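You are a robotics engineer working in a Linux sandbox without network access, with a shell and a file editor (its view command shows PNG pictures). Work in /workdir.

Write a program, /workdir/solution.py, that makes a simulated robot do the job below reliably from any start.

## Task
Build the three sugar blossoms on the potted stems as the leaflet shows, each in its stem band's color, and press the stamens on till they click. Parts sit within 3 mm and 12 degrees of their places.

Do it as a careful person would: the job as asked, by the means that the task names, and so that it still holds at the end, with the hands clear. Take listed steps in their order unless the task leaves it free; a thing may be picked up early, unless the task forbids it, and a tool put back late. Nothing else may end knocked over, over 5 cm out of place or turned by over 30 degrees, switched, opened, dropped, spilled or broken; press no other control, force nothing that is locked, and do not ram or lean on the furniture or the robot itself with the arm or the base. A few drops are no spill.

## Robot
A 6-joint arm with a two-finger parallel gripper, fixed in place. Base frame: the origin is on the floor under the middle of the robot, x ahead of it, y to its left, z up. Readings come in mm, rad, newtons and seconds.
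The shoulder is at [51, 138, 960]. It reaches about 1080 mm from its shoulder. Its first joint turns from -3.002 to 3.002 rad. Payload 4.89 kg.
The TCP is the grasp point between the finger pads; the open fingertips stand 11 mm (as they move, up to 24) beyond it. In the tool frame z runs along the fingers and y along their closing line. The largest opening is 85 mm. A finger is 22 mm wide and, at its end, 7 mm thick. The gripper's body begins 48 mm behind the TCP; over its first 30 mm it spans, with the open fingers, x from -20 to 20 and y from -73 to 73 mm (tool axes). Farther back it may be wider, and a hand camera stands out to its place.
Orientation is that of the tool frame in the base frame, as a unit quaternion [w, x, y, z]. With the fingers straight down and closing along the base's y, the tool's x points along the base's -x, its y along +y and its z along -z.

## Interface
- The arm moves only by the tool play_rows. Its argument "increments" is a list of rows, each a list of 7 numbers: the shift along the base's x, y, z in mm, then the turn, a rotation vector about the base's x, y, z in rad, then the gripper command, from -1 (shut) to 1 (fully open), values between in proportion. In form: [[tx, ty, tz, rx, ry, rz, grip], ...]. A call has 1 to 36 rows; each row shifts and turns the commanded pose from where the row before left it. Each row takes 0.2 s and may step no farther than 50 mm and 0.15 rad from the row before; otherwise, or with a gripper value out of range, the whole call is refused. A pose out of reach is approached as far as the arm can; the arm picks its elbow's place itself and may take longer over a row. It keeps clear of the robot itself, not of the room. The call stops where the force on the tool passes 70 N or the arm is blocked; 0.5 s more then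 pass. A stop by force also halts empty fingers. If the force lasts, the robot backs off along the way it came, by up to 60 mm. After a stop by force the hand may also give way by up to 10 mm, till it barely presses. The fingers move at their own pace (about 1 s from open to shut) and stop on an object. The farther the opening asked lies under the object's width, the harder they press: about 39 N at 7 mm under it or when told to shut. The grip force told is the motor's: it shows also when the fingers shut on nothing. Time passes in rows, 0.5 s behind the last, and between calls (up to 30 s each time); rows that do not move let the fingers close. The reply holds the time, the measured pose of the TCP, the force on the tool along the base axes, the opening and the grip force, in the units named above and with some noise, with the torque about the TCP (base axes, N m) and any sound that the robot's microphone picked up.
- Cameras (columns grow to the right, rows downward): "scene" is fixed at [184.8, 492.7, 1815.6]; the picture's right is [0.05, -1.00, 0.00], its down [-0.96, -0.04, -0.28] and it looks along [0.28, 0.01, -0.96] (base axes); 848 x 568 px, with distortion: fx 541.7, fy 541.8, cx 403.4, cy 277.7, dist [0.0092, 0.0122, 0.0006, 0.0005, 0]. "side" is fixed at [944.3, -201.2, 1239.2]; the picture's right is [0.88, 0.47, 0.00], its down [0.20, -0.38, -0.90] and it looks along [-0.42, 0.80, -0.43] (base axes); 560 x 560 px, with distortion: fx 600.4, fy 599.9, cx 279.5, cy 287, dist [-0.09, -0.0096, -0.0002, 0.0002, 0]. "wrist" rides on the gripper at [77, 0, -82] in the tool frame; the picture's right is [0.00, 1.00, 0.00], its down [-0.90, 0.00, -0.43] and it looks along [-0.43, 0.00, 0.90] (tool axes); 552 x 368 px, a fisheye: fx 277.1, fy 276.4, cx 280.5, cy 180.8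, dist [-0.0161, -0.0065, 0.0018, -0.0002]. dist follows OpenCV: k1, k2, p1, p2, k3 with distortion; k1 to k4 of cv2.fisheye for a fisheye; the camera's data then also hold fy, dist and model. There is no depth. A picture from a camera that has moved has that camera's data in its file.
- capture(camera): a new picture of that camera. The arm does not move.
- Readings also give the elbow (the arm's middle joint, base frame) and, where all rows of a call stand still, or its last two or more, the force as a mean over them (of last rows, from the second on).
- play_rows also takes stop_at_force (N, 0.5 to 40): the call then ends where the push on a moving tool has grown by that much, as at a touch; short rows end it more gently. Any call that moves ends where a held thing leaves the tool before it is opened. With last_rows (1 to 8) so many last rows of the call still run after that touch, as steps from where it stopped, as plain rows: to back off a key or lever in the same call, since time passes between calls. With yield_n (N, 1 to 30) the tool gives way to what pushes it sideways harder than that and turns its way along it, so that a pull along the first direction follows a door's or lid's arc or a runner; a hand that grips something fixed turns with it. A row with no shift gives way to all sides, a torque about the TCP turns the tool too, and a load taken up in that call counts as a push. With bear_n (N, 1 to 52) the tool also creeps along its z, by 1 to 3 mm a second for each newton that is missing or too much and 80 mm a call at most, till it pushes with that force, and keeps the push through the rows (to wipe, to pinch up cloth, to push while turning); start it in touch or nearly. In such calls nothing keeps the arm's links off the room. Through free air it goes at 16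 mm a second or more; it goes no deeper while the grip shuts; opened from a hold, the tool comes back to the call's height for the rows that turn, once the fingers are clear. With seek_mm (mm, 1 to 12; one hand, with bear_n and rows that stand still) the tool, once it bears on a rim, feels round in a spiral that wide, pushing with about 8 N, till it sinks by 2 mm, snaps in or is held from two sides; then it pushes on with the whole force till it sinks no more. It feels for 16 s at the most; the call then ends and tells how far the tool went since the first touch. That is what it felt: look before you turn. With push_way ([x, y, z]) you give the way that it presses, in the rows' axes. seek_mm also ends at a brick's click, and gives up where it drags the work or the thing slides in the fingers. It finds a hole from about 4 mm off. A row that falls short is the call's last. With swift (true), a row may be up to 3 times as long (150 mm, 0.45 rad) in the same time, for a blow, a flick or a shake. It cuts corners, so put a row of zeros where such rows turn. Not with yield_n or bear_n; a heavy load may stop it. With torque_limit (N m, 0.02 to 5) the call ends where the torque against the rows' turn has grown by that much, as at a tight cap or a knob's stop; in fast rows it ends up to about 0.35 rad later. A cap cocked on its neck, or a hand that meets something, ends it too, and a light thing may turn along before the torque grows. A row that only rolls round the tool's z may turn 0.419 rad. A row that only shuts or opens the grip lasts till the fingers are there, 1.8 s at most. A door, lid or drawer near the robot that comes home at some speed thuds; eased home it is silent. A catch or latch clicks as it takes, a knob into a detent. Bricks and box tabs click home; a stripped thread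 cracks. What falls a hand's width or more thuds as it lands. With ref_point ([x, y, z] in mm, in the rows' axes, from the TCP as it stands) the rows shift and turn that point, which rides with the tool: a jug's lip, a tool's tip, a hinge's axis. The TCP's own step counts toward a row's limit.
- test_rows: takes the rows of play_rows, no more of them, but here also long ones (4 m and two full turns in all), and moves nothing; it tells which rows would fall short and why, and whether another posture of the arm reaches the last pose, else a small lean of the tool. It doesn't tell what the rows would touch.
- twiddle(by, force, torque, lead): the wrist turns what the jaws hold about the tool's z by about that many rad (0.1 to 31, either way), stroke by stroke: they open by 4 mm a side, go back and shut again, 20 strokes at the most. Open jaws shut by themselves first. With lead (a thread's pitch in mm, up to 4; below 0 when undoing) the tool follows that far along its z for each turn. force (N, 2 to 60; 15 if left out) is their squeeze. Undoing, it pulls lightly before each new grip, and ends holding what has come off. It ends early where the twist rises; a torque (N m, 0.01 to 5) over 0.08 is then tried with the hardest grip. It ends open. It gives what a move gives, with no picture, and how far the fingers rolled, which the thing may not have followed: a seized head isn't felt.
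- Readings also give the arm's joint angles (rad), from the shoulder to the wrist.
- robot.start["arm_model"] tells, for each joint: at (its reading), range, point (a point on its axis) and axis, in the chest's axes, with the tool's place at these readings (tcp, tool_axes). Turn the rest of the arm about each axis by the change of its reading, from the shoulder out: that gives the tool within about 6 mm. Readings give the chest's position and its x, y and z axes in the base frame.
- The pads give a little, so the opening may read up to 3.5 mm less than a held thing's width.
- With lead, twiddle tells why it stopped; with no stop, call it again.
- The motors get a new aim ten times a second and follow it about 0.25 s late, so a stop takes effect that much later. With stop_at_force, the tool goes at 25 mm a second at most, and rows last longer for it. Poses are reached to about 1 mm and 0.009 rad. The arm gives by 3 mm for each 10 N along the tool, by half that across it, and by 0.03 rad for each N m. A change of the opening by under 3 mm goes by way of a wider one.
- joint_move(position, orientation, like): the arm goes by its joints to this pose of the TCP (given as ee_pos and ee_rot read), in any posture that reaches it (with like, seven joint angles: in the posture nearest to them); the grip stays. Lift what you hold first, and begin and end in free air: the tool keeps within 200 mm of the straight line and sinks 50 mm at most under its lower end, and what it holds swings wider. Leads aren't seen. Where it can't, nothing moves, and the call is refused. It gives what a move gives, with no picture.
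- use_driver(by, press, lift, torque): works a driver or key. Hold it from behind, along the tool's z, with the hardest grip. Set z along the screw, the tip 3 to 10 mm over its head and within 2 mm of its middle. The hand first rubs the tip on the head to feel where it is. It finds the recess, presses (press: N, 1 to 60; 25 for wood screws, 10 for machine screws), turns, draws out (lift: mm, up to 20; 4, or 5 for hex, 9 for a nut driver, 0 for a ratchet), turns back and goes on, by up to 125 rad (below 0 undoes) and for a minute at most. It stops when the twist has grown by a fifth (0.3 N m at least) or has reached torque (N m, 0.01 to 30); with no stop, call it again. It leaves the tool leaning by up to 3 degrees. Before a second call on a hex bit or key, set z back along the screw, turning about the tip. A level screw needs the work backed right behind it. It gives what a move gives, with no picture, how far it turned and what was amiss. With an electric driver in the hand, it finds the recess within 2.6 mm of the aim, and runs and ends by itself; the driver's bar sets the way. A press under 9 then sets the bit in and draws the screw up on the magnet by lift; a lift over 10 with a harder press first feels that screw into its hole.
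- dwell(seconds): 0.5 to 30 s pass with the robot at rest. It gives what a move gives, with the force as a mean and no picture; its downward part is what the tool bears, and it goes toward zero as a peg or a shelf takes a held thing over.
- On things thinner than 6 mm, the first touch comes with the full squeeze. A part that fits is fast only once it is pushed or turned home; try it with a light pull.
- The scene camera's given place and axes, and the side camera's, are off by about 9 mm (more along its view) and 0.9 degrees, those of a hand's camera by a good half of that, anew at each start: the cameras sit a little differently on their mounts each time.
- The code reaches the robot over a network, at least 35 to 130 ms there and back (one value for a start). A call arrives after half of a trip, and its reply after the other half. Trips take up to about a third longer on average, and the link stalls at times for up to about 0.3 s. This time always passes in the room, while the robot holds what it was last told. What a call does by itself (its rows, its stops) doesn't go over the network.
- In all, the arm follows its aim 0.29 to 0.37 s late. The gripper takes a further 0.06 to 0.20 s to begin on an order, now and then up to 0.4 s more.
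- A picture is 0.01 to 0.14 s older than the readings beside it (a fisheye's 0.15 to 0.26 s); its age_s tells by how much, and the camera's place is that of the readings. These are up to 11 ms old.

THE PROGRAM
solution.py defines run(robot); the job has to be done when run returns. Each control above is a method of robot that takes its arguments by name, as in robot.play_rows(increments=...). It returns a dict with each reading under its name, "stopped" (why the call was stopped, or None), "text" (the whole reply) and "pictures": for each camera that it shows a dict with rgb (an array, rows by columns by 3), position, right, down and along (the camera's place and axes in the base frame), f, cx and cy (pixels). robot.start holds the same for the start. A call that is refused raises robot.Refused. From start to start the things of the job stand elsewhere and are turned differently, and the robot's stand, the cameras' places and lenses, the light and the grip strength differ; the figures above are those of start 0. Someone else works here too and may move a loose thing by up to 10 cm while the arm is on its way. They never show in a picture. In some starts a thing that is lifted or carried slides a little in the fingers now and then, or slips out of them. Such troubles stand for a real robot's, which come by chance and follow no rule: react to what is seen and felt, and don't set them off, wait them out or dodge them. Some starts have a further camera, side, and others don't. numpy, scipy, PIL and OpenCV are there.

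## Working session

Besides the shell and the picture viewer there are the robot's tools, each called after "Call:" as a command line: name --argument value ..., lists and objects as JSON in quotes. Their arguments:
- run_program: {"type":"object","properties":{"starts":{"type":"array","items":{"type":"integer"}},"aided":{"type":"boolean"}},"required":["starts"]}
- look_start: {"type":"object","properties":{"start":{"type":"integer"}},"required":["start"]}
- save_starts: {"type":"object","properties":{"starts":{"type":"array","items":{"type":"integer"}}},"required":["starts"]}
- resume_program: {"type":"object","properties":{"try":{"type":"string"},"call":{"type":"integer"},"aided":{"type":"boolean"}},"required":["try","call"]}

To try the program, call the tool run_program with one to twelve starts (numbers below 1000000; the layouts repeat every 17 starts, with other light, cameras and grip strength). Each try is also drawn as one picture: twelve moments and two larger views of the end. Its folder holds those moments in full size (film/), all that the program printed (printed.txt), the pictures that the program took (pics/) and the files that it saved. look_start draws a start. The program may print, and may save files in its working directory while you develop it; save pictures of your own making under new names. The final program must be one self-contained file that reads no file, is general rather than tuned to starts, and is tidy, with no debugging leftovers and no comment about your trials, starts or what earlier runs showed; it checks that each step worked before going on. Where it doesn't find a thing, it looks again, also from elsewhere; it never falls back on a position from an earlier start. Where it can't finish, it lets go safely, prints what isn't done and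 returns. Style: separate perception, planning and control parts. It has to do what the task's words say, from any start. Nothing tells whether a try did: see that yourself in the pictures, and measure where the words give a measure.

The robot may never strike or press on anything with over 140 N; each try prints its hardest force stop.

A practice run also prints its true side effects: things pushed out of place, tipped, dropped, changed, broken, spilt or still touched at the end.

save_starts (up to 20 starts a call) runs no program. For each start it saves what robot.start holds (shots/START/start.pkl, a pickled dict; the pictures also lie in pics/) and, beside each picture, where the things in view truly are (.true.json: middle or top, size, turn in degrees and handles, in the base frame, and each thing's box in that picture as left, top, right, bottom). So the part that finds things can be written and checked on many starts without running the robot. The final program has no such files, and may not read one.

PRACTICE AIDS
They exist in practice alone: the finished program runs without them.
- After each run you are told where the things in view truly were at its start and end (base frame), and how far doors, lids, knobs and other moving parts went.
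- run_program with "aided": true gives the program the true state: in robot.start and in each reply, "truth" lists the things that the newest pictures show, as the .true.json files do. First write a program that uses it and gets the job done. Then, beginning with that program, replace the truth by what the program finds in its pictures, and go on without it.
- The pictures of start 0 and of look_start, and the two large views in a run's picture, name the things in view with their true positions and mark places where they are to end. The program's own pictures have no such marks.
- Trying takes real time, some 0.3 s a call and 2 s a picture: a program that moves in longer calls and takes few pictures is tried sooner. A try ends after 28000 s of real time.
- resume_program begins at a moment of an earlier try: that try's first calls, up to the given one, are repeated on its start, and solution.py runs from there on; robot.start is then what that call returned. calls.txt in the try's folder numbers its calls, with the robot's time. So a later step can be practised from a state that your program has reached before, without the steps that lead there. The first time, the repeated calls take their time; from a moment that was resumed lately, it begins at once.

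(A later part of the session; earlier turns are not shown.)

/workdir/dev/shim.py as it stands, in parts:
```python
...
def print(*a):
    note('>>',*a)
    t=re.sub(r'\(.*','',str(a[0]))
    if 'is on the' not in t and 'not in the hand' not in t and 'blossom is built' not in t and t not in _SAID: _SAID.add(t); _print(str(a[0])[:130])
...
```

Call:
run_program --starts '[1,2,5,6,10,12,13,15]' --aided true

```text
start 1: the program crashed; ended at 930 s after 546 calls; force stops 0; side effects: none; picture: runs/016_start1/film.png
truly, at the start (base frame, mm): potted stems middle [480.0, 554.0, 851.0], turned 34.0 degrees; leaf pair middle [651.0, 367.0, 778.0], turned -55.0 degrees; calyx middle [570.0, 338.0, 781.0], turned -55.0 degrees; large petal ring middle [283.0, 701.0, 782.0], turned -47.0 degrees; small petal ring middle [281.0, 577.0, 782.0], turned -47.0 degrees; leaf pair middle [702.0, 293.0, 778.0], turned -55.0 degrees; calyx middle [596.0, 301.0, 781.0], turned -55.0 degrees; large petal ring middle [344.0, 635.0, 782.0], turned -47.0 degrees; small petal ring middle [159.0, 710.0, 782.0], turned -47.0 degrees; leaf pair middle [754.0, 219.0, 778.0], turned -55.0 degrees; calyx middle [622.0, 264.0, 781.0], turned -55.0 degrees; large petal ring middle [222.0, 768.0, 782.0], turned -47.0 degrees; small petal ring middle [220.0, 643.0, 782.0], turned -47.0 degrees; stamen middle [646.0, 226.0, 784.0], turned 125.0 degrees; stamen middle [672.0, 189.0, 784.0], turned 125.0 degrees; stamen middle [698.0, 153.0, 784.0], turned 125.0 degrees
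truly, at the end (base frame, mm): potted stems middle [480.0, 554.0, 851.0], turned 34.0 degrees; leaf pair middle [545.0, 592.0, 898.0], turned 34.0 degrees; calyx middle [544.0, 594.0, 907.0], turned 34.0 degrees; large petal ring middle [420.0, 508.0, 909.0], turned -38.0 degrees; small petal ring middle [418.0, 507.0, 915.0], turned -37.0 degrees; leaf pair middle [419.0, 508.0, 888.0], turned 34.0 degrees; calyx middle [418.0, 509.0, 897.0], turned 34.0 degrees; large petal ring middle [471.0, 567.0, 939.0], turned -38.0 degrees; small petal ring middle [143.0, 707.0, 768.0], turned -48.0 degrees; leaf pair middle [471.0, 567.0, 918.0], turned 33.0 degrees; calyx middle [472.0, 568.0, 927.0], turned -38.0 degrees; large petal ring middle [546.0, 592.0, 919.0], turned -109.0 degrees; small petal ring middle [545.0, 593.0, 925.0], turned 107.0 degrees; stamen middle [646.0, 226.0, 784.0], turned 125.0 degrees; stamen middle [672.0, 189.0, 784.0], turned 125.0 degrees; stamen middle [698.0, 153.0, 784.0], turned 125.0 degrees
real 699 s, cpu 55 s, 162 pictures
Traceback (most recent call last):
  File "solution.py", line 2041, in run
    try: _run(_Spy(robot))
         ~~~~^^^^^^^^^^^^^
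  File "solution.py", line 2000, in run
    builder.build()
    ~~~~~~~~~~~~~^^
  File "solution.py", line 1986, in build
    self.do_step(kind, stems)
    ~~~~~~~~~~~~^^^^^^^^^^^^^
  File "solution.py", line 1975, in do_step
    self.mount(parts[stem], stem)
    ~~~~~~~~~~^^^^^^^^^^^^^^^^^^^
  File "solution.py", line 1946, in mount
    self.find(part, stem)
    ~~~~~~~~~^^^^^^^^^^^^
  File "solution.py", line 1930, in find
    self.lookout.search(part)
    ~~~~~~~~~~~~~~~~~~~^^^^^^
  File "solution.py", line 1684, in search
    score, pose = self.search_round(part, centre, radius)
                  ~~~~~~~~~~~~~~~~~^^^^^^^^^^^^^^^^^^^^^^
  File "solution.py", line 1665, in search_round
    scene.track(stand, views)
    ~~~~~~~~~~~^^^^^^^^^^^^^^
  File "solution.py", line 856, in track
    if self.confirm(stand, views, stand.pose, planar(4, 3)):
       ~~~~~~~~~~~~^^^^^^^^^^^^^^^^^^^^^^^^^^^^^^^^^^^^^^^^
  File "solution.py", line 840, in confirm
    fit = fit_edges(shape, pose, views, freedom)
  File "solution.py", line 572, in fit_edges
    total, size = np.zeros(len(twists)), np.linalg.norm(shape.edges[:, 0], axis=1).max()
                                         ~~~~~~~~~~~~~~~~~~~~~~~~~~~~~~~~~~~~~~~~~~~~~^^
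ValueError: zero-size array to reduction operation maximum which has no identity

start 2: the program ran to its end; ended at 1827 s after 781 calls; force stops 0; side effects: none; picture: runs/016_start2/film.png
truly, at the start (base frame, mm): potted stems middle [533.0, 680.0, 851.0], turned 130.0 degrees; leaf pair middle [587.0, 475.0, 778.0], turned -34.0 degrees; calyx middle [522.0, 419.0, 781.0], turned -34.0 degrees; large petal ring middle [290.0, 815.0, 782.0], turned -41.0 degrees; small petal ring middle [300.0, 691.0, 782.0], turned -41.0 degrees; leaf pair middle [661.0, 425.0, 778.0], turned -34.0 degrees; calyx middle [559.0, 394.0, 781.0], turned -34.0 degrees; large petal ring middle [357.0, 755.0, 782.0], turned -41.0 degrees; small petal ring middle [165.0, 810.0, 782.0], turned -41.0 degrees; leaf pair middle [736.0, 376.0, 778.0], turned -34.0 degrees; calyx middle [597.0, 369.0, 781.0], turned -34.0 degrees; large petal ring middle [222.0, 874.0, 782.0], turned -41.0 degrees; small petal ring middle [233.0, 751.0, 782.0], turned -41.0 degrees; stamen middle [634.0, 343.0, 784.0], turned 146.0 degrees; stamen middle [671.0, 318.0, 784.0], turned 146.0 degrees; stamen middle [708.0, 293.0, 784.0], turned 146.0 degrees
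truly, at the end (base frame, mm): potted stems middle [533.0, 680.0, 851.0], turned 130.0 degrees; leaf pair middle [410.0, 784.0, 754.0], turned 67.0 degrees; calyx middle [522.0, 419.0, 781.0], turned -34.0 degrees; large petal ring middle [586.0, 624.0, 909.0], turned -87.0 degrees; small petal ring middle [616.0, 690.0, 759.0], turned -140.0 degrees; leaf pair middle [585.0, 624.0, 888.0], turned 130.0 degrees; calyx middle [584.0, 625.0, 897.0], turned -14.0 degrees; large petal ring middle [522.0, 670.0, 939.0], turned -87.0 degrees; small petal ring middle [520.0, 670.0, 945.0], turned -87.0 degrees; leaf pair middle [521.0, 670.0, 918.0], turned 129.0 degrees; calyx middle [519.0, 670.0, 927.0], turned 57.0 degrees; large petal ring middle [222.0, 874.0, 782.0], turned -41.0 degrees; small petal ring middle [233.0, 751.0, 782.0], turned -41.0 degrees; stamen middle [634.0, 343.0, 784.0], turned 146.0 degrees; stamen middle [671.0, 318.0, 784.0], turned 146.0 degrees; stamen middle [521.0, 670.0, 953.0], turned 156.0 degrees
Left for now: the fingers cannot get at the green leaf pair.
Left for now: the fingers cannot get at the green leaf pair.
Left for now: the fingers cannot get at the white small ring.
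Left for now: the fingers cannot get at the white small ring.
Not done on the purple stem: leaf pair, calyx, large ring, small ring, stamen.
The pink blossom is built.
Not done on the white stem: small ring, stamen.
real 1265 s, cpu 166 s, 231 pictures

start 5: the program crashed; ended at 1059 s after 604 calls; force stops 0; side effects: none; picture: runs/016_start5/film.png
truly, at the start (base frame, mm): potted stems middle [613.0, 706.0, 851.0], turned 109.0 degrees; leaf pair middle [737.0, 573.0, 778.0], turned -47.0 degrees; calyx middle [662.0, 533.0, 781.0], turned -47.0 degrees; large petal ring middle [404.0, 875.0, 782.0], turned -45.0 degrees; small petal ring middle [407.0, 751.0, 782.0], turned -45.0 degrees; leaf pair middle [799.0, 507.0, 778.0], turned -47.0 degrees; calyx middle [692.0, 500.0, 781.0], turned -47.0 degrees; large petal ring middle [468.0, 811.0, 782.0], turned -45.0 degrees; small petal ring middle [279.0, 878.0, 782.0], turned -45.0 degrees; leaf pair middle [860.0, 441.0, 778.0], turned -47.0 degrees; calyx middle [723.0, 467.0, 781.0], turned -47.0 degrees; large petal ring middle [340.0, 938.0, 782.0], turned -45.0 degrees; small petal ring middle [343.0, 814.0, 782.0], turned -45.0 degrees; stamen middle [753.0, 433.0, 784.0], turned 133.0 degrees; stamen middle [783.0, 400.0, 784.0], turned 133.0 degrees; stamen middle [814.0, 367.0, 784.0], turned 133.0 degrees
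truly, at the end (base frame, mm): potted stems middle [613.0, 706.0, 851.0], turned 109.0 degrees; leaf pair middle [592.0, 779.0, 898.0], turned -72.0 degrees; calyx middle [593.0, 779.0, 907.0], turned -107.0 degrees; large petal ring middle [642.0, 637.0, 909.0], turned -35.0 degrees; small petal ring middle [641.0, 636.0, 915.0], turned -107.0 degrees; leaf pair middle [642.0, 636.0, 888.0], turned 109.0 degrees; calyx middle [643.0, 636.0, 897.0], turned -107.0 degrees; large petal ring middle [599.0, 702.0, 939.0], turned -35.0 degrees; small petal ring middle [519.0, 785.0, 759.0], turned -92.0 degrees; leaf pair middle [598.0, 701.0, 918.0], turned 108.0 degrees; calyx middle [599.0, 702.0, 927.0], turned -37.0 degrees; large petal ring middle [592.0, 780.0, 919.0], turned -36.0 degrees; small petal ring middle [592.0, 779.0, 925.0], turned -34.0 degrees; stamen middle [753.0, 433.0, 784.0], turned 133.0 degrees; stamen middle [783.0, 400.0, 784.0], turned 133.0 degrees; stamen middle [814.0, 367.0, 784.0], turned 133.0 degrees
real 785 s, cpu 63 s, 176 pictures
Traceback (most recent call last):
  File "solution.py", line 2041, in run
    try: _run(_Spy(robot))
         ~~~~^^^^^^^^^^^^^
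  File "solution.py", line 2000, in run
    builder.build()
    ~~~~~~~~~~~~~^^
  File "solution.py", line 1986, in build
    self.do_step(kind, stems)
    ~~~~~~~~~~~~^^^^^^^^^^^^^
  File "solution.py", line 1975, in do_step
    self.mount(parts[stem], stem)
    ~~~~~~~~~~^^^^^^^^^^^^^^^^^^^
  File "solution.py", line 1946, in mount
    self.find(part, stem)
    ~~~~~~~~~^^^^^^^^^^^^
  File "solution.py", line 1930, in find
    self.lookout.search(part)
    ~~~~~~~~~~~~~~~~~~~^^^^^^
  File "solution.py", line 1684, in search
    score, pose = self.search_round(part, centre, radius)
                  ~~~~~~~~~~~~~~~~~^^^^^^^^^^^^^^^^^^^^^^
  File "solution.py", line 1665, in search_round
    scene.track(stand, views)
    ~~~~~~~~~~~^^^^^^^^^^^^^^
  File "solution.py", line 856, in track
    if self.confirm(stand, views, stand.pose, planar(4, 3)):
       ~~~~~~~~~~~~^^^^^^^^^^^^^^^^^^^^^^^^^^^^^^^^^^^^^^^^
  File "solution.py", line 840, in confirm
    fit = fit_edges(shape, pose, views, freedom)
  File "solution.py", line 572, in fit_edges
    total, size = np.zeros(len(twists)), np.linalg.norm(shape.edges[:, 0], axis=1).max()
                                         ~~~~~~~~~~~~~~~~~~~~~~~~~~~~~~~~~~~~~~~~~~~~~^^
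ValueError: zero-size array to reduction operation maximum which has no identity

start 6: the program crashed; ended at 2883 s after 1275 calls; force stops 0; side effects: none; picture: runs/016_start6/film.png
truly, at the start (base frame, mm): potted stems middle [530.0, 706.0, 851.0], turned -121.0 degrees; leaf pair middle [648.0, 629.0, 778.0], turned -48.0 degrees; calyx middle [572.0, 590.0, 781.0], turned -48.0 degrees; large petal ring middle [363.0, 887.0, 782.0], turned -51.0 degrees; small petal ring middle [353.0, 764.0, 782.0], turned -51.0 degrees; leaf pair middle [709.0, 562.0, 778.0], turned -48.0 degrees; calyx middle [602.0, 556.0, 781.0], turned -48.0 degrees; large petal ring middle [419.0, 818.0, 782.0], turned -51.0 degrees; small petal ring middle [239.0, 903.0, 782.0], turned -51.0 degrees; leaf pair middle [769.0, 496.0, 778.0], turned -48.0 degrees; calyx middle [632.0, 523.0, 781.0], turned -48.0 degrees; large petal ring middle [306.0, 957.0, 782.0], turned -51.0 degrees; small petal ring middle [296.0, 833.0, 782.0], turned -51.0 degrees; stamen middle [662.0, 489.0, 784.0], turned 132.0 degrees; stamen middle [692.0, 456.0, 784.0], turned 132.0 degrees; stamen middle [723.0, 423.0, 784.0], turned 132.0 degrees
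truly, at the end (base frame, mm): potted stems middle [530.0, 706.0, 851.0], turned -121.0 degrees; leaf pair middle [488.0, 643.0, 898.0], turned 59.0 degrees; calyx middle [489.0, 642.0, 907.0], turned -122.0 degrees; large petal ring middle [567.0, 772.0, 909.0], turned -122.0 degrees; small petal ring middle [565.0, 773.0, 915.0], turned -122.0 degrees; leaf pair middle [565.0, 773.0, 888.0], turned 59.0 degrees; calyx middle [566.0, 772.0, 897.0], turned -121.0 degrees; large petal ring middle [543.0, 697.0, 939.0], turned 166.0 degrees; small petal ring middle [543.0, 697.0, 945.0], turned -49.0 degrees; leaf pair middle [544.0, 697.0, 918.0], turned 59.0 degrees; calyx middle [543.0, 699.0, 927.0], turned 22.0 degrees; large petal ring middle [489.0, 644.0, 919.0], turned -49.0 degrees; small petal ring middle [488.0, 643.0, 925.0], turned 89.0 degrees; stamen middle [488.0, 643.0, 933.0], turned 156.0 degrees; stamen middle [565.0, 773.0, 923.0], turned -168.0 degrees; stamen middle [722.0, 423.0, 784.0], turned 151.0 degrees
Trying again: a move was hindered (stopped in row 6: the held thing left the tool; the commanded pose is now the measured one).
Trying again: the green calyx is not where it was.
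Trying again: the pink large ring is not where it was.
Trying again: the fingers missed the purple small ring.
Trying again: the fingers missed the white small ring.
real 1898 s, cpu 212 s, 343 pictures
Traceback (most recent call last):
  File "solution.py", line 2041, in run
    try: _run(_Spy(robot))
         ~~~~^^^^^^^^^^^^^
  File "solution.py", line 2000, in run
    builder.build()
    ~~~~~~~~~~~~~^^
  File "solution.py", line 1986, in build
    self.do_step(kind, stems)
    ~~~~~~~~~~~~^^^^^^^^^^^^^
  File "solution.py", line 1975, in do_step
    self.mount(parts[stem], stem)
    ~~~~~~~~~~^^^^^^^^^^^^^^^^^^^
  File "solution.py", line 1946, in mount
    self.find(part, stem)
    ~~~~~~~~~^^^^^^^^^^^^
  File "solution.py", line 1930, in find
    self.lookout.search(part)
    ~~~~~~~~~~~~~~~~~~~^^^^^^
  File "solution.py", line 1684, in search
    score, pose = self.search_round(part, centre, radius)
                  ~~~~~~~~~~~~~~~~~^^^^^^^^^^^^^^^^^^^^^^
  File "solution.py", line 1665, in search_round
    scene.track(stand, views)
    ~~~~~~~~~~~^^^^^^^^^^^^^^
  File "solution.py", line 856, in track
    if self.confirm(stand, views, stand.pose, planar(4, 3)):
       ~~~~~~~~~~~~^^^^^^^^^^^^^^^^^^^^^^^^^^^^^^^^^^^^^^^^
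  File "solution.py", line 840, in confirm
    fit = fit_edges(shape, pose, views, freedom)
  File "solution.py", line 572, in fit_edges
    total, size = np.zeros(len(twists)), np.linalg.norm(shape.edges[:, 0], axis=1).max()
                                         ~~~~~~~~~~~~~~~~~~~~~~~~~~~~~~~~~~~~~~~~~~~~~^^
ValueError: zero-size array to reduction operation maximum which has no identity

start 10: the program crashed; ended at 3225 s after 1327 calls; force stops 0; side effects: spray small purple on the floor; picture: runs/016_start10/film.png
truly, at the start (base frame, mm): potted stems middle [513.0, 622.0, 851.0], turned -158.0 degrees; leaf pair middle [653.0, 468.0, 778.0], turned -60.0 degrees; calyx middle [571.0, 446.0, 781.0], turned -60.0 degrees; large petal ring middle [319.0, 799.0, 782.0], turned -42.0 degrees; small petal ring middle [328.0, 675.0, 782.0], turned -42.0 degrees; leaf pair middle [698.0, 390.0, 778.0], turned -60.0 degrees; calyx middle [593.0, 407.0, 781.0], turned -60.0 degrees; large petal ring middle [385.0, 739.0, 782.0], turned -42.0 degrees; small petal ring middle [194.0, 796.0, 782.0], turned -42.0 degrees; leaf pair middle [743.0, 312.0, 778.0], turned -60.0 degrees; calyx middle [615.0, 368.0, 781.0], turned -60.0 degrees; large petal ring middle [252.0, 859.0, 782.0], turned -42.0 degrees; small petal ring middle [261.0, 735.0, 782.0], turned -42.0 degrees; stamen middle [636.0, 328.0, 784.0], turned 120.0 degrees; stamen middle [659.0, 289.0, 784.0], turned 120.0 degrees; stamen middle [681.0, 250.0, 784.0], turned 120.0 degrees
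truly, at the end (base frame, mm): potted stems middle [513.0, 622.0, 851.0], turned -158.0 degrees; leaf pair middle [441.0, 598.0, 898.0], turned -159.0 degrees; calyx middle [443.0, 598.0, 907.0], turned -86.0 degrees; large petal ring middle [582.0, 655.0, 909.0], turned -15.0 degrees; small petal ring middle [582.0, 654.0, 915.0], turned -158.0 degrees; leaf pair middle [582.0, 653.0, 888.0], turned -158.0 degrees; calyx middle [583.0, 655.0, 897.0], turned -14.0 degrees; large petal ring middle [520.0, 607.0, 939.0], turned -86.0 degrees; small petal ring middle [518.0, 607.0, 945.0], turned -87.0 degrees; leaf pair middle [519.0, 606.0, 918.0], turned 22.0 degrees; calyx middle [521.0, 607.0, 927.0], turned -86.0 degrees; large petal ring middle [442.0, 597.0, 919.0], turned -87.0 degrees; small petal ring middle [123.0, 629.0, 7.0], turned -12.0 degrees; stamen middle [636.0, 328.0, 784.0], turned 120.0 degrees; stamen middle [659.0, 289.0, 784.0], turned 120.0 degrees; stamen middle [681.0, 250.0, 784.0], turned 120.0 degrees
Trying again: a move was hindered (stopped in row 9: the held thing left the tool; the commanded pose is now the measured one).
Trying again: the white large ring is not where it was.
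Trying again: the purple small ring is not where it was.
Left for now: the purple small ring was not found.
real 2031 s, cpu 256 s, 383 pictures
Traceback (most recent call last):
  File "solution.py", line 2041, in run
    try: _run(_Spy(robot))
         ~~~~^^^^^^^^^^^^^
  File "solution.py", line 2000, in run
    builder.build()
    ~~~~~~~~~~~~~^^
  File "solution.py", line 1986, in build
    self.do_step(kind, stems)
    ~~~~~~~~~~~~^^^^^^^^^^^^^
  File "solution.py", line 1975, in do_step
    self.mount(parts[stem], stem)
    ~~~~~~~~~~^^^^^^^^^^^^^^^^^^^
  File "solution.py", line 1946, in mount
    self.find(part, stem)
    ~~~~~~~~~^^^^^^^^^^^^
  File "solution.py", line 1930, in find
    self.lookout.search(part)
    ~~~~~~~~~~~~~~~~~~~^^^^^^
  File "solution.py", line 1684, in search
    score, pose = self.search_round(part, centre, radius)
                  ~~~~~~~~~~~~~~~~~^^^^^^^^^^^^^^^^^^^^^^
  File "solution.py", line 1665, in search_round
    scene.track(stand, views)
    ~~~~~~~~~~~^^^^^^^^^^^^^^
  File "solution.py", line 856, in track
    if self.confirm(stand, views, stand.pose, planar(4, 3)):
       ~~~~~~~~~~~~^^^^^^^^^^^^^^^^^^^^^^^^^^^^^^^^^^^^^^^^
  File "solution.py", line 840, in confirm
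    fit = fit_edges(shape, pose, views, freedom)
  File "solution.py", line 572, in fit_edges
    total, size = np.zeros(len(twists)), np.linalg.norm(shape.edges[:, 0], axis=1).max()
                                         ~~~~~~~~~~~~~~~~~~~~~~~~~~~~~~~~~~~~~~~~~~~~~^^
ValueError: zero-size array to reduction operation maximum which has no identity

start 12: the program crashed; ended at 1579 s after 774 calls; force stops 0; side effects: none; picture: runs/016_start12/film.png
truly, at the start (base frame, mm): potted stems middle [705.0, 566.0, 851.0], turned -164.0 degrees; leaf pair middle [823.0, 403.0, 778.0], turned -41.0 degrees; calyx middle [752.0, 355.0, 781.0], turned -41.0 degrees; large petal ring middle [473.0, 751.0, 782.0], turned -56.0 degrees; small petal ring middle [451.0, 629.0, 782.0], turned -56.0 degrees; leaf pair middle [892.0, 344.0, 778.0], turned -41.0 degrees; calyx middle [786.0, 326.0, 781.0], turned -41.0 degrees; large petal ring middle [523.0, 676.0, 782.0], turned -56.0 degrees; small petal ring middle [352.0, 779.0, 782.0], turned -56.0 degrees; leaf pair middle [960.0, 285.0, 778.0], turned -41.0 degrees; calyx middle [820.0, 296.0, 781.0], turned -41.0 degrees; large petal ring middle [423.0, 826.0, 782.0], turned -56.0 degrees; small petal ring middle [401.0, 704.0, 782.0], turned -56.0 degrees; stamen middle [854.0, 266.0, 784.0], turned 139.0 degrees; stamen middle [888.0, 236.0, 784.0], turned 139.0 degrees; stamen middle [922.0, 207.0, 784.0], turned 139.0 degrees
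truly, at the end (base frame, mm): potted stems middle [705.0, 566.0, 851.0], turned -164.0 degrees; leaf pair middle [632.0, 548.0, 898.0], turned 16.0 degrees; calyx middle [632.0, 550.0, 907.0], turned -20.0 degrees; large petal ring middle [779.0, 590.0, 909.0], turned -93.0 degrees; small petal ring middle [776.0, 591.0, 915.0], turned -165.0 degrees; leaf pair middle [776.0, 590.0, 888.0], turned 16.0 degrees; calyx middle [775.0, 590.0, 897.0], turned 124.0 degrees; large petal ring middle [711.0, 550.0, 939.0], turned -92.0 degrees; small petal ring middle [351.0, 780.0, 782.0], turned -56.0 degrees; leaf pair middle [709.0, 551.0, 918.0], turned 16.0 degrees; calyx middle [710.0, 552.0, 927.0], turned -20.0 degrees; large petal ring middle [632.0, 549.0, 919.0], turned -93.0 degrees; small petal ring middle [630.0, 549.0, 925.0], turned -92.0 degrees; stamen middle [854.0, 266.0, 784.0], turned 139.0 degrees; stamen middle [888.0, 236.0, 784.0], turned 139.0 degrees; stamen middle [922.0, 207.0, 784.0], turned 139.0 degrees
real 1135 s, cpu 132 s, 222 pictures
Traceback (most recent call last):
  File "solution.py", line 2041, in run
    try: _run(_Spy(robot))
         ~~~~^^^^^^^^^^^^^
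  File "solution.py", line 2000, in run
    builder.build()
    ~~~~~~~~~~~~~^^
  File "solution.py", line 1986, in build
    self.do_step(kind, stems)
    ~~~~~~~~~~~~^^^^^^^^^^^^^
  File "solution.py", line 1975, in do_step
    self.mount(parts[stem], stem)
    ~~~~~~~~~~^^^^^^^^^^^^^^^^^^^
  File "solution.py", line 1946, in mount
    self.find(part, stem)
    ~~~~~~~~~^^^^^^^^^^^^
  File "solution.py", line 1930, in find
    self.lookout.search(part)
    ~~~~~~~~~~~~~~~~~~~^^^^^^
  File "solution.py", line 1684, in search
    score, pose = self.search_round(part, centre, radius)
                  ~~~~~~~~~~~~~~~~~^^^^^^^^^^^^^^^^^^^^^^
  File "solution.py", line 1665, in search_round
    scene.track(stand, views)
    ~~~~~~~~~~~^^^^^^^^^^^^^^
  File "solution.py", line 856, in track
    if self.confirm(stand, views, stand.pose, planar(4, 3)):
       ~~~~~~~~~~~~^^^^^^^^^^^^^^^^^^^^^^^^^^^^^^^^^^^^^^^^
  File "solution.py", line 840, in confirm
    fit = fit_edges(shape, pose, views, freedom)
  File "solution.py", line 572, in fit_edges
    total, size = np.zeros(len(twists)), np.linalg.norm(shape.edges[:, 0], axis=1).max()
                                         ~~~~~~~~~~~~~~~~~~~~~~~~~~~~~~~~~~~~~~~~~~~~~^^
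ValueError: zero-size array to reduction operation maximum which has no identity

start 13: the program crashed; ended at 1641 s after 766 calls; force stops 0; side effects: none; picture: runs/016_start13/film.png
truly, at the start (base frame, mm): potted stems middle [580.0, 679.0, 851.0], turned -109.0 degrees; leaf pair middle [684.0, 490.0, 778.0], turned -39.0 degrees; calyx middle [614.0, 440.0, 781.0], turned -39.0 degrees; large petal ring middle [366.0, 872.0, 782.0], turned -44.0 degrees; small petal ring middle [372.0, 747.0, 782.0], turned -44.0 degrees; leaf pair middle [754.0, 434.0, 778.0], turned -39.0 degrees; calyx middle [649.0, 412.0, 781.0], turned -39.0 degrees; large petal ring middle [431.0, 809.0, 782.0], turned -44.0 degrees; small petal ring middle [241.0, 871.0, 782.0], turned -44.0 degrees; leaf pair middle [824.0, 377.0, 778.0], turned -39.0 degrees; calyx middle [684.0, 384.0, 781.0], turned -39.0 degrees; large petal ring middle [301.0, 934.0, 782.0], turned -44.0 degrees; small petal ring middle [307.0, 809.0, 782.0], turned -44.0 degrees; stamen middle [719.0, 354.0, 784.0], turned 141.0 degrees; stamen middle [754.0, 326.0, 784.0], turned 141.0 degrees; stamen middle [789.0, 298.0, 784.0], turned 141.0 degrees
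truly, at the end (base frame, mm): potted stems middle [580.0, 679.0, 851.0], turned -109.0 degrees; leaf pair middle [552.0, 608.0, 898.0], turned 70.0 degrees; calyx middle [551.0, 609.0, 907.0], turned 33.0 degrees; large petal ring middle [601.0, 752.0, 909.0], turned -109.0 degrees; small petal ring middle [601.0, 751.0, 915.0], turned 38.0 degrees; leaf pair middle [600.0, 751.0, 888.0], turned -109.0 degrees; calyx middle [600.0, 753.0, 897.0], turned 35.0 degrees; large petal ring middle [596.0, 674.0, 939.0], turned -37.0 degrees; small petal ring middle [566.0, 754.0, 757.0], turned 157.0 degrees; leaf pair middle [594.0, 673.0, 918.0], turned 71.0 degrees; calyx middle [595.0, 675.0, 927.0], turned -36.0 degrees; large petal ring middle [551.0, 609.0, 919.0], turned -37.0 degrees; small petal ring middle [551.0, 607.0, 925.0], turned -37.0 degrees; stamen middle [719.0, 354.0, 784.0], turned 141.0 degrees; stamen middle [754.0, 326.0, 784.0], turned 141.0 degrees; stamen middle [789.0, 298.0, 784.0], turned 141.0 degrees
Left for now: the purple large ring was not found.
Trying again: the white large ring is not where it was.
real 1139 s, cpu 106 s, 233 pictures
Traceback (most recent call last):
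  File "solution.py", line 2041, in run
    try: _run(_Spy(robot))
         ~~~~^^^^^^^^^^^^^
  File "solution.py", line 2000, in run
    builder.build()
    ~~~~~~~~~~~~~^^
  File "solution.py", line 1986, in build
    self.do_step(kind, stems)
    ~~~~~~~~~~~~^^^^^^^^^^^^^
  File "solution.py", line 1975, in do_step
    self.mount(parts[stem], stem)
    ~~~~~~~~~~^^^^^^^^^^^^^^^^^^^
  File "solution.py", line 1946, in mount
    self.find(part, stem)
    ~~~~~~~~~^^^^^^^^^^^^
  File "solution.py", line 1930, in find
    self.lookout.search(part)
    ~~~~~~~~~~~~~~~~~~~^^^^^^
  File "solution.py", line 1684, in search
    score, pose = self.search_round(part, centre, radius)
                  ~~~~~~~~~~~~~~~~~^^^^^^^^^^^^^^^^^^^^^^
  File "solution.py", line 1665, in search_round
    scene.track(stand, views)
    ~~~~~~~~~~~^^^^^^^^^^^^^^
  File "solution.py", line 856, in track
    if self.confirm(stand, views, stand.pose, planar(4, 3)):
       ~~~~~~~~~~~~^^^^^^^^^^^^^^^^^^^^^^^^^^^^^^^^^^^^^^^^
  File "solution.py", line 840, in confirm
    fit = fit_edges(shape, pose, views, freedom)
  File "solution.py", line 572, in fit_edges
    total, size = np.zeros(len(twists)), np.linalg.norm(shape.edges[:, 0], axis=1).max()
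                                         ~~~~~~~~~~~~~~~~~~~~~~~~~~~~~~~~~~~~~~~~~~~~~^^
ValueError: zero-size array to reduction operation maximum which has no identity

start 15: the program ran to its end; ended at 1461 s after 784 calls; force stops 0; side effects: spray calyx on the floor; picture: runs/016_start15/film.png
truly, at the start (base frame, mm): potted stems middle [566.0, 654.0, 851.0], turned 19.0 degrees; leaf pair middle [630.0, 471.0, 778.0], turned -42.0 degrees; calyx middle [558.0, 425.0, 781.0], turned -42.0 degrees; large petal ring middle [376.0, 821.0, 782.0], turned -47.0 degrees; small petal ring middle [374.0, 697.0, 782.0], turned -47.0 degrees; leaf pair middle [697.0, 411.0, 778.0], turned -42.0 degrees; calyx middle [592.0, 395.0, 781.0], turned -42.0 degrees; large petal ring middle [437.0, 755.0, 782.0], turned -47.0 degrees; small petal ring middle [252.0, 828.0, 782.0], turned -47.0 degrees; leaf pair middle [764.0, 351.0, 778.0], turned -42.0 degrees; calyx middle [625.0, 365.0, 781.0], turned -42.0 degrees; large petal ring middle [314.0, 887.0, 782.0], turned -47.0 degrees; small petal ring middle [313.0, 762.0, 782.0], turned -47.0 degrees; stamen middle [658.0, 334.0, 784.0], turned 138.0 degrees; stamen middle [691.0, 304.0, 784.0], turned 138.0 degrees; stamen middle [725.0, 274.0, 784.0], turned 138.0 degrees
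truly, at the end (base frame, mm): potted stems middle [566.0, 654.0, 851.0], turned 19.0 degrees; leaf pair middle [639.0, 674.0, 898.0], turned 19.0 degrees; calyx middle [523.0, 245.0, 6.0], turned 111.0 degrees; large petal ring middle [496.0, 626.0, 909.0], turned -53.0 degrees; small petal ring middle [495.0, 625.0, 915.0], turned -51.0 degrees; leaf pair middle [495.0, 626.0, 888.0], turned 19.0 degrees; calyx middle [495.0, 626.0, 897.0], turned 19.0 degrees; large petal ring middle [562.0, 669.0, 939.0], turned -53.0 degrees; small petal ring middle [561.0, 669.0, 945.0], turned -52.0 degrees; leaf pair middle [561.0, 669.0, 918.0], turned 18.0 degrees; calyx middle [560.0, 670.0, 927.0], turned 20.0 degrees; large petal ring middle [314.0, 887.0, 782.0], turned -47.0 degrees; small petal ring middle [313.0, 762.0, 782.0], turned -47.0 degrees; stamen middle [658.0, 333.0, 784.0], turned 138.0 degrees; stamen middle [495.0, 625.0, 923.0], turned -112.0 degrees; stamen middle [561.0, 669.0, 953.0], turned 21.0 degrees
Left for now: the green calyx was not found.
Left for now: the green calyx was not found.
Not done on the purple stem: calyx, large ring, small ring, stamen.
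The pink blossom is built.
The white blossom is built.
real 1063 s, cpu 82 s, 262 pictures
```

```bash
cd /workdir; cat > dev/story.py <<'E'
import sys,re
# one line for each recovery in a run
for name in sys.argv[1:]:
    print('==',name); line=None
    for l in open(f'/workdir/runs/{name}/notes.txt'):
        m=re.match(r'(\d+) t\d+ (\S+) ?(.*)',l)
        if not m: continue
        n,k,r=m.groups(); s=None
        if k=='>>' and 'is on the' in r:
            if line: print(line+' OK@'+n)
            line=None; continue
        if k=='INJECT': s='DROP '+re.sub(r' \d+ \d+$','',r)
        elif k=='>>' and 'not in the hand' not in r and 'is built' not in r and 'Not done' not in r: s='<'+re.sub(r'^Trying again: |the |\(stopped in row \d+|; the commanded.*','',r)[:60]+'>'
        elif line is None: continue
        elif k=='loose':
            q=re.match(r'.*cover (\S+) edge (\S+) \[(.*?)\] (\S+)',r)
            if float(q[2])>0.09: s='fit(%s,%s z%.0f t%.0f)'%(q[2][1:],q[1][1:],float(q[3].split()[2])-750,float(q[4]))
        elif k=='pick':
            q=r.split(); s=('grip' if 'True' in r else 'pinch')+'(p%.0f w%.0f)'%(float(q[q.index('pitch')+1]),float(q[-2]))
        elif k=='gripped': s='=%.0f'%float(r.split()[0])
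        elif k=='lay': q=r.split(); s='lay(p%.0f t%.0f)'%(float(q[q.index('pitch')+1]),float(q[q.index('tilt')+1]))
        if s: line=(line or n)+' '+s
        if s and 'Left for' in s: print(line); line=None
    if line: print(line)
E
python dev/story.py 016_start{1,2,5,6,10,12,13,15} | cut -c1-620
```

```text
== 016_start1
122 DROP green calyx fit(.42,.71 z30 t1) grip(p-0 w26) =26 OK@177
249 DROP purple large ring fit(.50,.91 z16 t27) grip(p20 w55) =55 OK@309
348 DROP pink large ring fit(.27,.42 z31 t64) fit(.31,.67 z31 t64) grip(p46 w55) =55 OK@415
428 DROP purple small ring fit(.46,.77 z15 t1) grip(p-1 w40) =40 OK@486
529 DROP pink small ring
== 016_start2
37 DROP green leaf pair fit(.55,.89 z4 t16) pinch(p10 w71) =64 fit(.56,.80 z4 t14) <Left for now: fingers cannot get at green leaf pair.>
109 DROP green leaf pair fit(.44,.65 z11 t1) grip(p1 w74) =74 OK@163
173 DROP green leaf pair fit(.49,.63 z11 t1) grip(p1 w74) =74 OK@231
231 <Left for now: fingers cannot get at green leaf pair.>
241 DROP green calyx fit(.32,.45 z14 t179) pinch(p-40 w14) =14 lay(p30 t111) fit(.40,.53 z5 t180) pinch(p20 w14) =14 lay(p-60 t100) fit(.18,.20 z8 t64) pinch(p-60 w27) =28 lay(p6 t2) fit(.40,.59 z5 t1) grip(p0 w26) =26 OK@407
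417 DROP green calyx fit(.22,.42 z17 t59) pinch(p-40 w27) =27 lay(p18 t0) fit(.41,.70 z5 t0) grip(p0 w26) =26 OK@504
514 DROP white large ring fit(.49,.93 z31 t1) grip(p1 w55) =54 OK@568
607 DROP white small ring fit(.33,.73 z8 t149) <Left for now: fingers cannot get at white small ring.>
688 DROP pink small ring fit(.37,.81 z31 t1) grip(p-1 w40) =40 OK@743
743 <Left for now: fingers cannot get at white small ring.>
== 016_start5
163 DROP green calyx fit(.31,.72 z17 t60) pinch(p-10 w27) =27 lay(p30 t20) fit(.49,.81 z5 t1) grip(p1 w26) =26 OK@254
294 DROP purple large ring fit(.55,.71 z16 t12) grip(p27 w55) =55 OK@345
384 DROP pink large ring fit(.44,.82 z31 t0) grip(p6 w55) =54 OK@439
449 DROP purple small ring fit(.45,.81 z15 t1) grip(p19 w40) =40 OK@505
515 DROP white small ring fit(.55,.94 z16 t0) grip(p0 w40) =41 OK@574
588 DROP pink small ring
== 016_start6
33 DROP green leaf pair fit(.55,.85 z11 t179) pinch(p-0 w19) =21 lay(p-60 t120) <a move was hindered : held thing left tool> fit(.63,.87 z11 t179) pinch(p30 w11) =12 lay(p-72 t78) fit(.64,.80 z4 t16) pinch(p10 w74) =74 lay(p24 t6) fit(.64,.78 z3 t1) grip(p1 w74) =74 OK@201
273 DROP green calyx fit(.48,.89 z31 t1) grip(p7 w26) =26 OK@331
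342 DROP green calyx fit(.48,.42 z15 t180) pinch(p10 w14) =14 lay(p-48 t122) fit(.38,.48 z5 t179) pinch(p30 w14) =13 lay(p-42 t108) fit(.38,.77 z8 t61) pinch(p-30 w27) =28 lay(p-66 t25) fit(.50,.89 z6 t2) grip(p14 w26) =26 OK@506
514 <green calyx is not where it was.> fit(.36,.81 z18 t51) grip(p-13 w26) =26 OK@565
611 DROP white large ring fit(.50,.92 z16 t8) grip(p10 w55) =55 OK@662
666 <pink large ring is not where it was.> fit(.48,.78 z17 t25) grip(p-19 w55) =55 DROP pink large ring fit(.49,.71 z18 t24) grip(p-24 w55) =55 OK@753
768 DROP purple small ring fit(.38,.57 z16 t179) pinch(p30 w41) =40 fit(.37,.57 z16 t179) pinch(p20 w10) =0 <fingers missed purple small ring.> fit(.36,.53 z16 t180) pinch(p30 w41) =41 fit(.36,.46 z16 t179) pinch(p30 w41) =41 lay(p-60 t89) fit(.49,.82 z7 t2) grip(p1 w40) =40 OK@953
964 <fingers missed white small ring.> fit(.28,.63 z30 t90) pinch(p0 w43) =42 lay(p-54 t36) DROP white small ring fit(.57,.58 z8 t1) pinch(p30 w41) =41 lay(p30 t1) fit(.57,.90 z7 t1) grip(p13 w40) =40 OK@1069
1109 DROP yellow stamen fit(.46,.86 z35 t0) grip(p0 w13) =13 OK@1172
1183 DROP yellow stamen fit(.55,.82 z35 t0) grip(p12 w13) =13 OK@1248
1258 DROP yellow stamen
== 016_start10
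64 DROP green leaf pair fit(.55,.71 z28 t0) grip(p-6 w74) =74 <a move was hindered : held thing left tool> fit(.60,.77 z6 t14) pinch(p20 w21) =20 lay(p30 t5) fit(.57,.53 z3 t1) grip(p1 w74) =74 OK@182
223 DROP green calyx fit(.35,.52 z15 t0) grip(p12 w26) =26 OK@279
290 DROP green calyx fit(.21,.38 z8 t65) pinch(p30 w27) =27 lay(p30 t65) fit(.23,.47 z8 t64) pinch(p-20 w27) =28 lay(p-72 t12) fit(.50,.78 z6 t1) grip(p1 w26) =26 OK@452
463 DROP green calyx fit(.46,.76 z31 t1) grip(p-1 w26) =26 OK@521
532 DROP purple large ring fit(.13,.30 z20 t148) pinch(p30 w56) =56 lay(p-60 t59) fit(.37,.76 z6 t180) pinch(p30 w55) =55 lay(p-72 t78) fit(.47,.86 z7 t0) grip(p0 w55) =54 OK@677
681 <white large ring is not where it was.> fit(.10,.50 z35 t104) fit(.11,.42 z40 t103) pinch(p30 w57) =53 lay(p-54 t19) DROP white large ring fit(.60,.91 z7 t9) grip(p-3 w55) =54 fit(.23,.50 z16 t23) fit(.19,.51 z34 t87) fit(.19,.38 z-15 t66) grip(p-17 w55) =54 OK@883
894 DROP pink large ring fit(.47,.78 z17 t18) grip(p-14 w55) =54 OK@950
954 <purple small ring is not where it was.> fit(.36,.77 z17 t39) grip(p-20 w40) =40 DROP purple small ring <Left for now: purple small ring was not found.>
1230 DROP white small ring fit(.67,.81 z7 t0) grip(p0 w40) =40 OK@1286
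== 016_start12
36 DROP green leaf pair fit(.59,.75 z13 t0) grip(p0 w74) =74 OK@92
191 DROP green calyx fit(.49,.75 z16 t180) pinch(p20 w14) =13 lay(p-54 t106) fit(.34,.62 z9 t64) pinch(p0 w27) =27 lay(p-60 t5) fit(.52,.79 z7 t1) grip(p12 w26) =26 OK@318
356 DROP purple large ring fit(.34,.63 z27 t49) pinch(p-0 w57) =56 fit(.49,.78 z18 t25) grip(p-1 w55) =55 OK@448
458 DROP white large ring fit(.49,.90 z19 t26) grip(p-2 w55) =54 OK@515
525 DROP pink large ring fit(.49,.84 z33 t0) grip(p-0 w55) =54 OK@582
593 DROP purple small ring fit(.56,.95 z33 t1) grip(p-1 w40) =40 OK@650
661 DROP white small ring fit(.38,.33 z7 t1) pinch(p10 w42) =42 lay(p6 t3) fit(.58,.79 z8 t1) grip(p13 w40) =40 OK@747
757 DROP pink small ring
== 016_start13
214 DROP purple large ring fit(.10,.18 z24 t86) <Left for now: purple large ring was not found.>
373 <white large ring is not where it was.> fit(.38,.92 z24 t162) pinch(p30 w54) =54 lay(p-66 t69) DROP white large ring fit(.34,.90 z21 t168) pinch(p30 w57) =57 lay(p-66 t71) fit(.46,.69 z6 t2) grip(p14 w55) =55 OK@486
496 DROP pink large ring fit(.44,.86 z31 t0) grip(p0 w55) =54 OK@556
617 DROP purple small ring fit(.48,.79 z31 t1) grip(p-1 w40) =40 OK@673
685 DROP white small ring fit(.45,.92 z15 t0) grip(p12 w40) =40 OK@740
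750 DROP pink small ring
== 016_start15
120 DROP green calyx <Left for now: green calyx was not found.>
249 DROP green calyx fit(.41,.76 z31 t1) grip(p1 w26) =26 OK@304
403 <Left for now: green calyx was not found.>
412 DROP white large ring fit(.55,.94 z31 t1) grip(p1 w55) =54 OK@467
477 DROP pink large ring fit(.51,.81 z31 t0) grip(p0 w55) =55 OK@532
598 DROP yellow stamen fit(.43,.95 z17 t0) grip(p0 w13) =13 OK@678
687 DROP yellow stamen fit(.35,.84 z7 t90) pinch(p-50 w11) =12 lay(p30 t10) fit(.30,.85 z8 t0) grip(p0 w13) =13 OK@780
```

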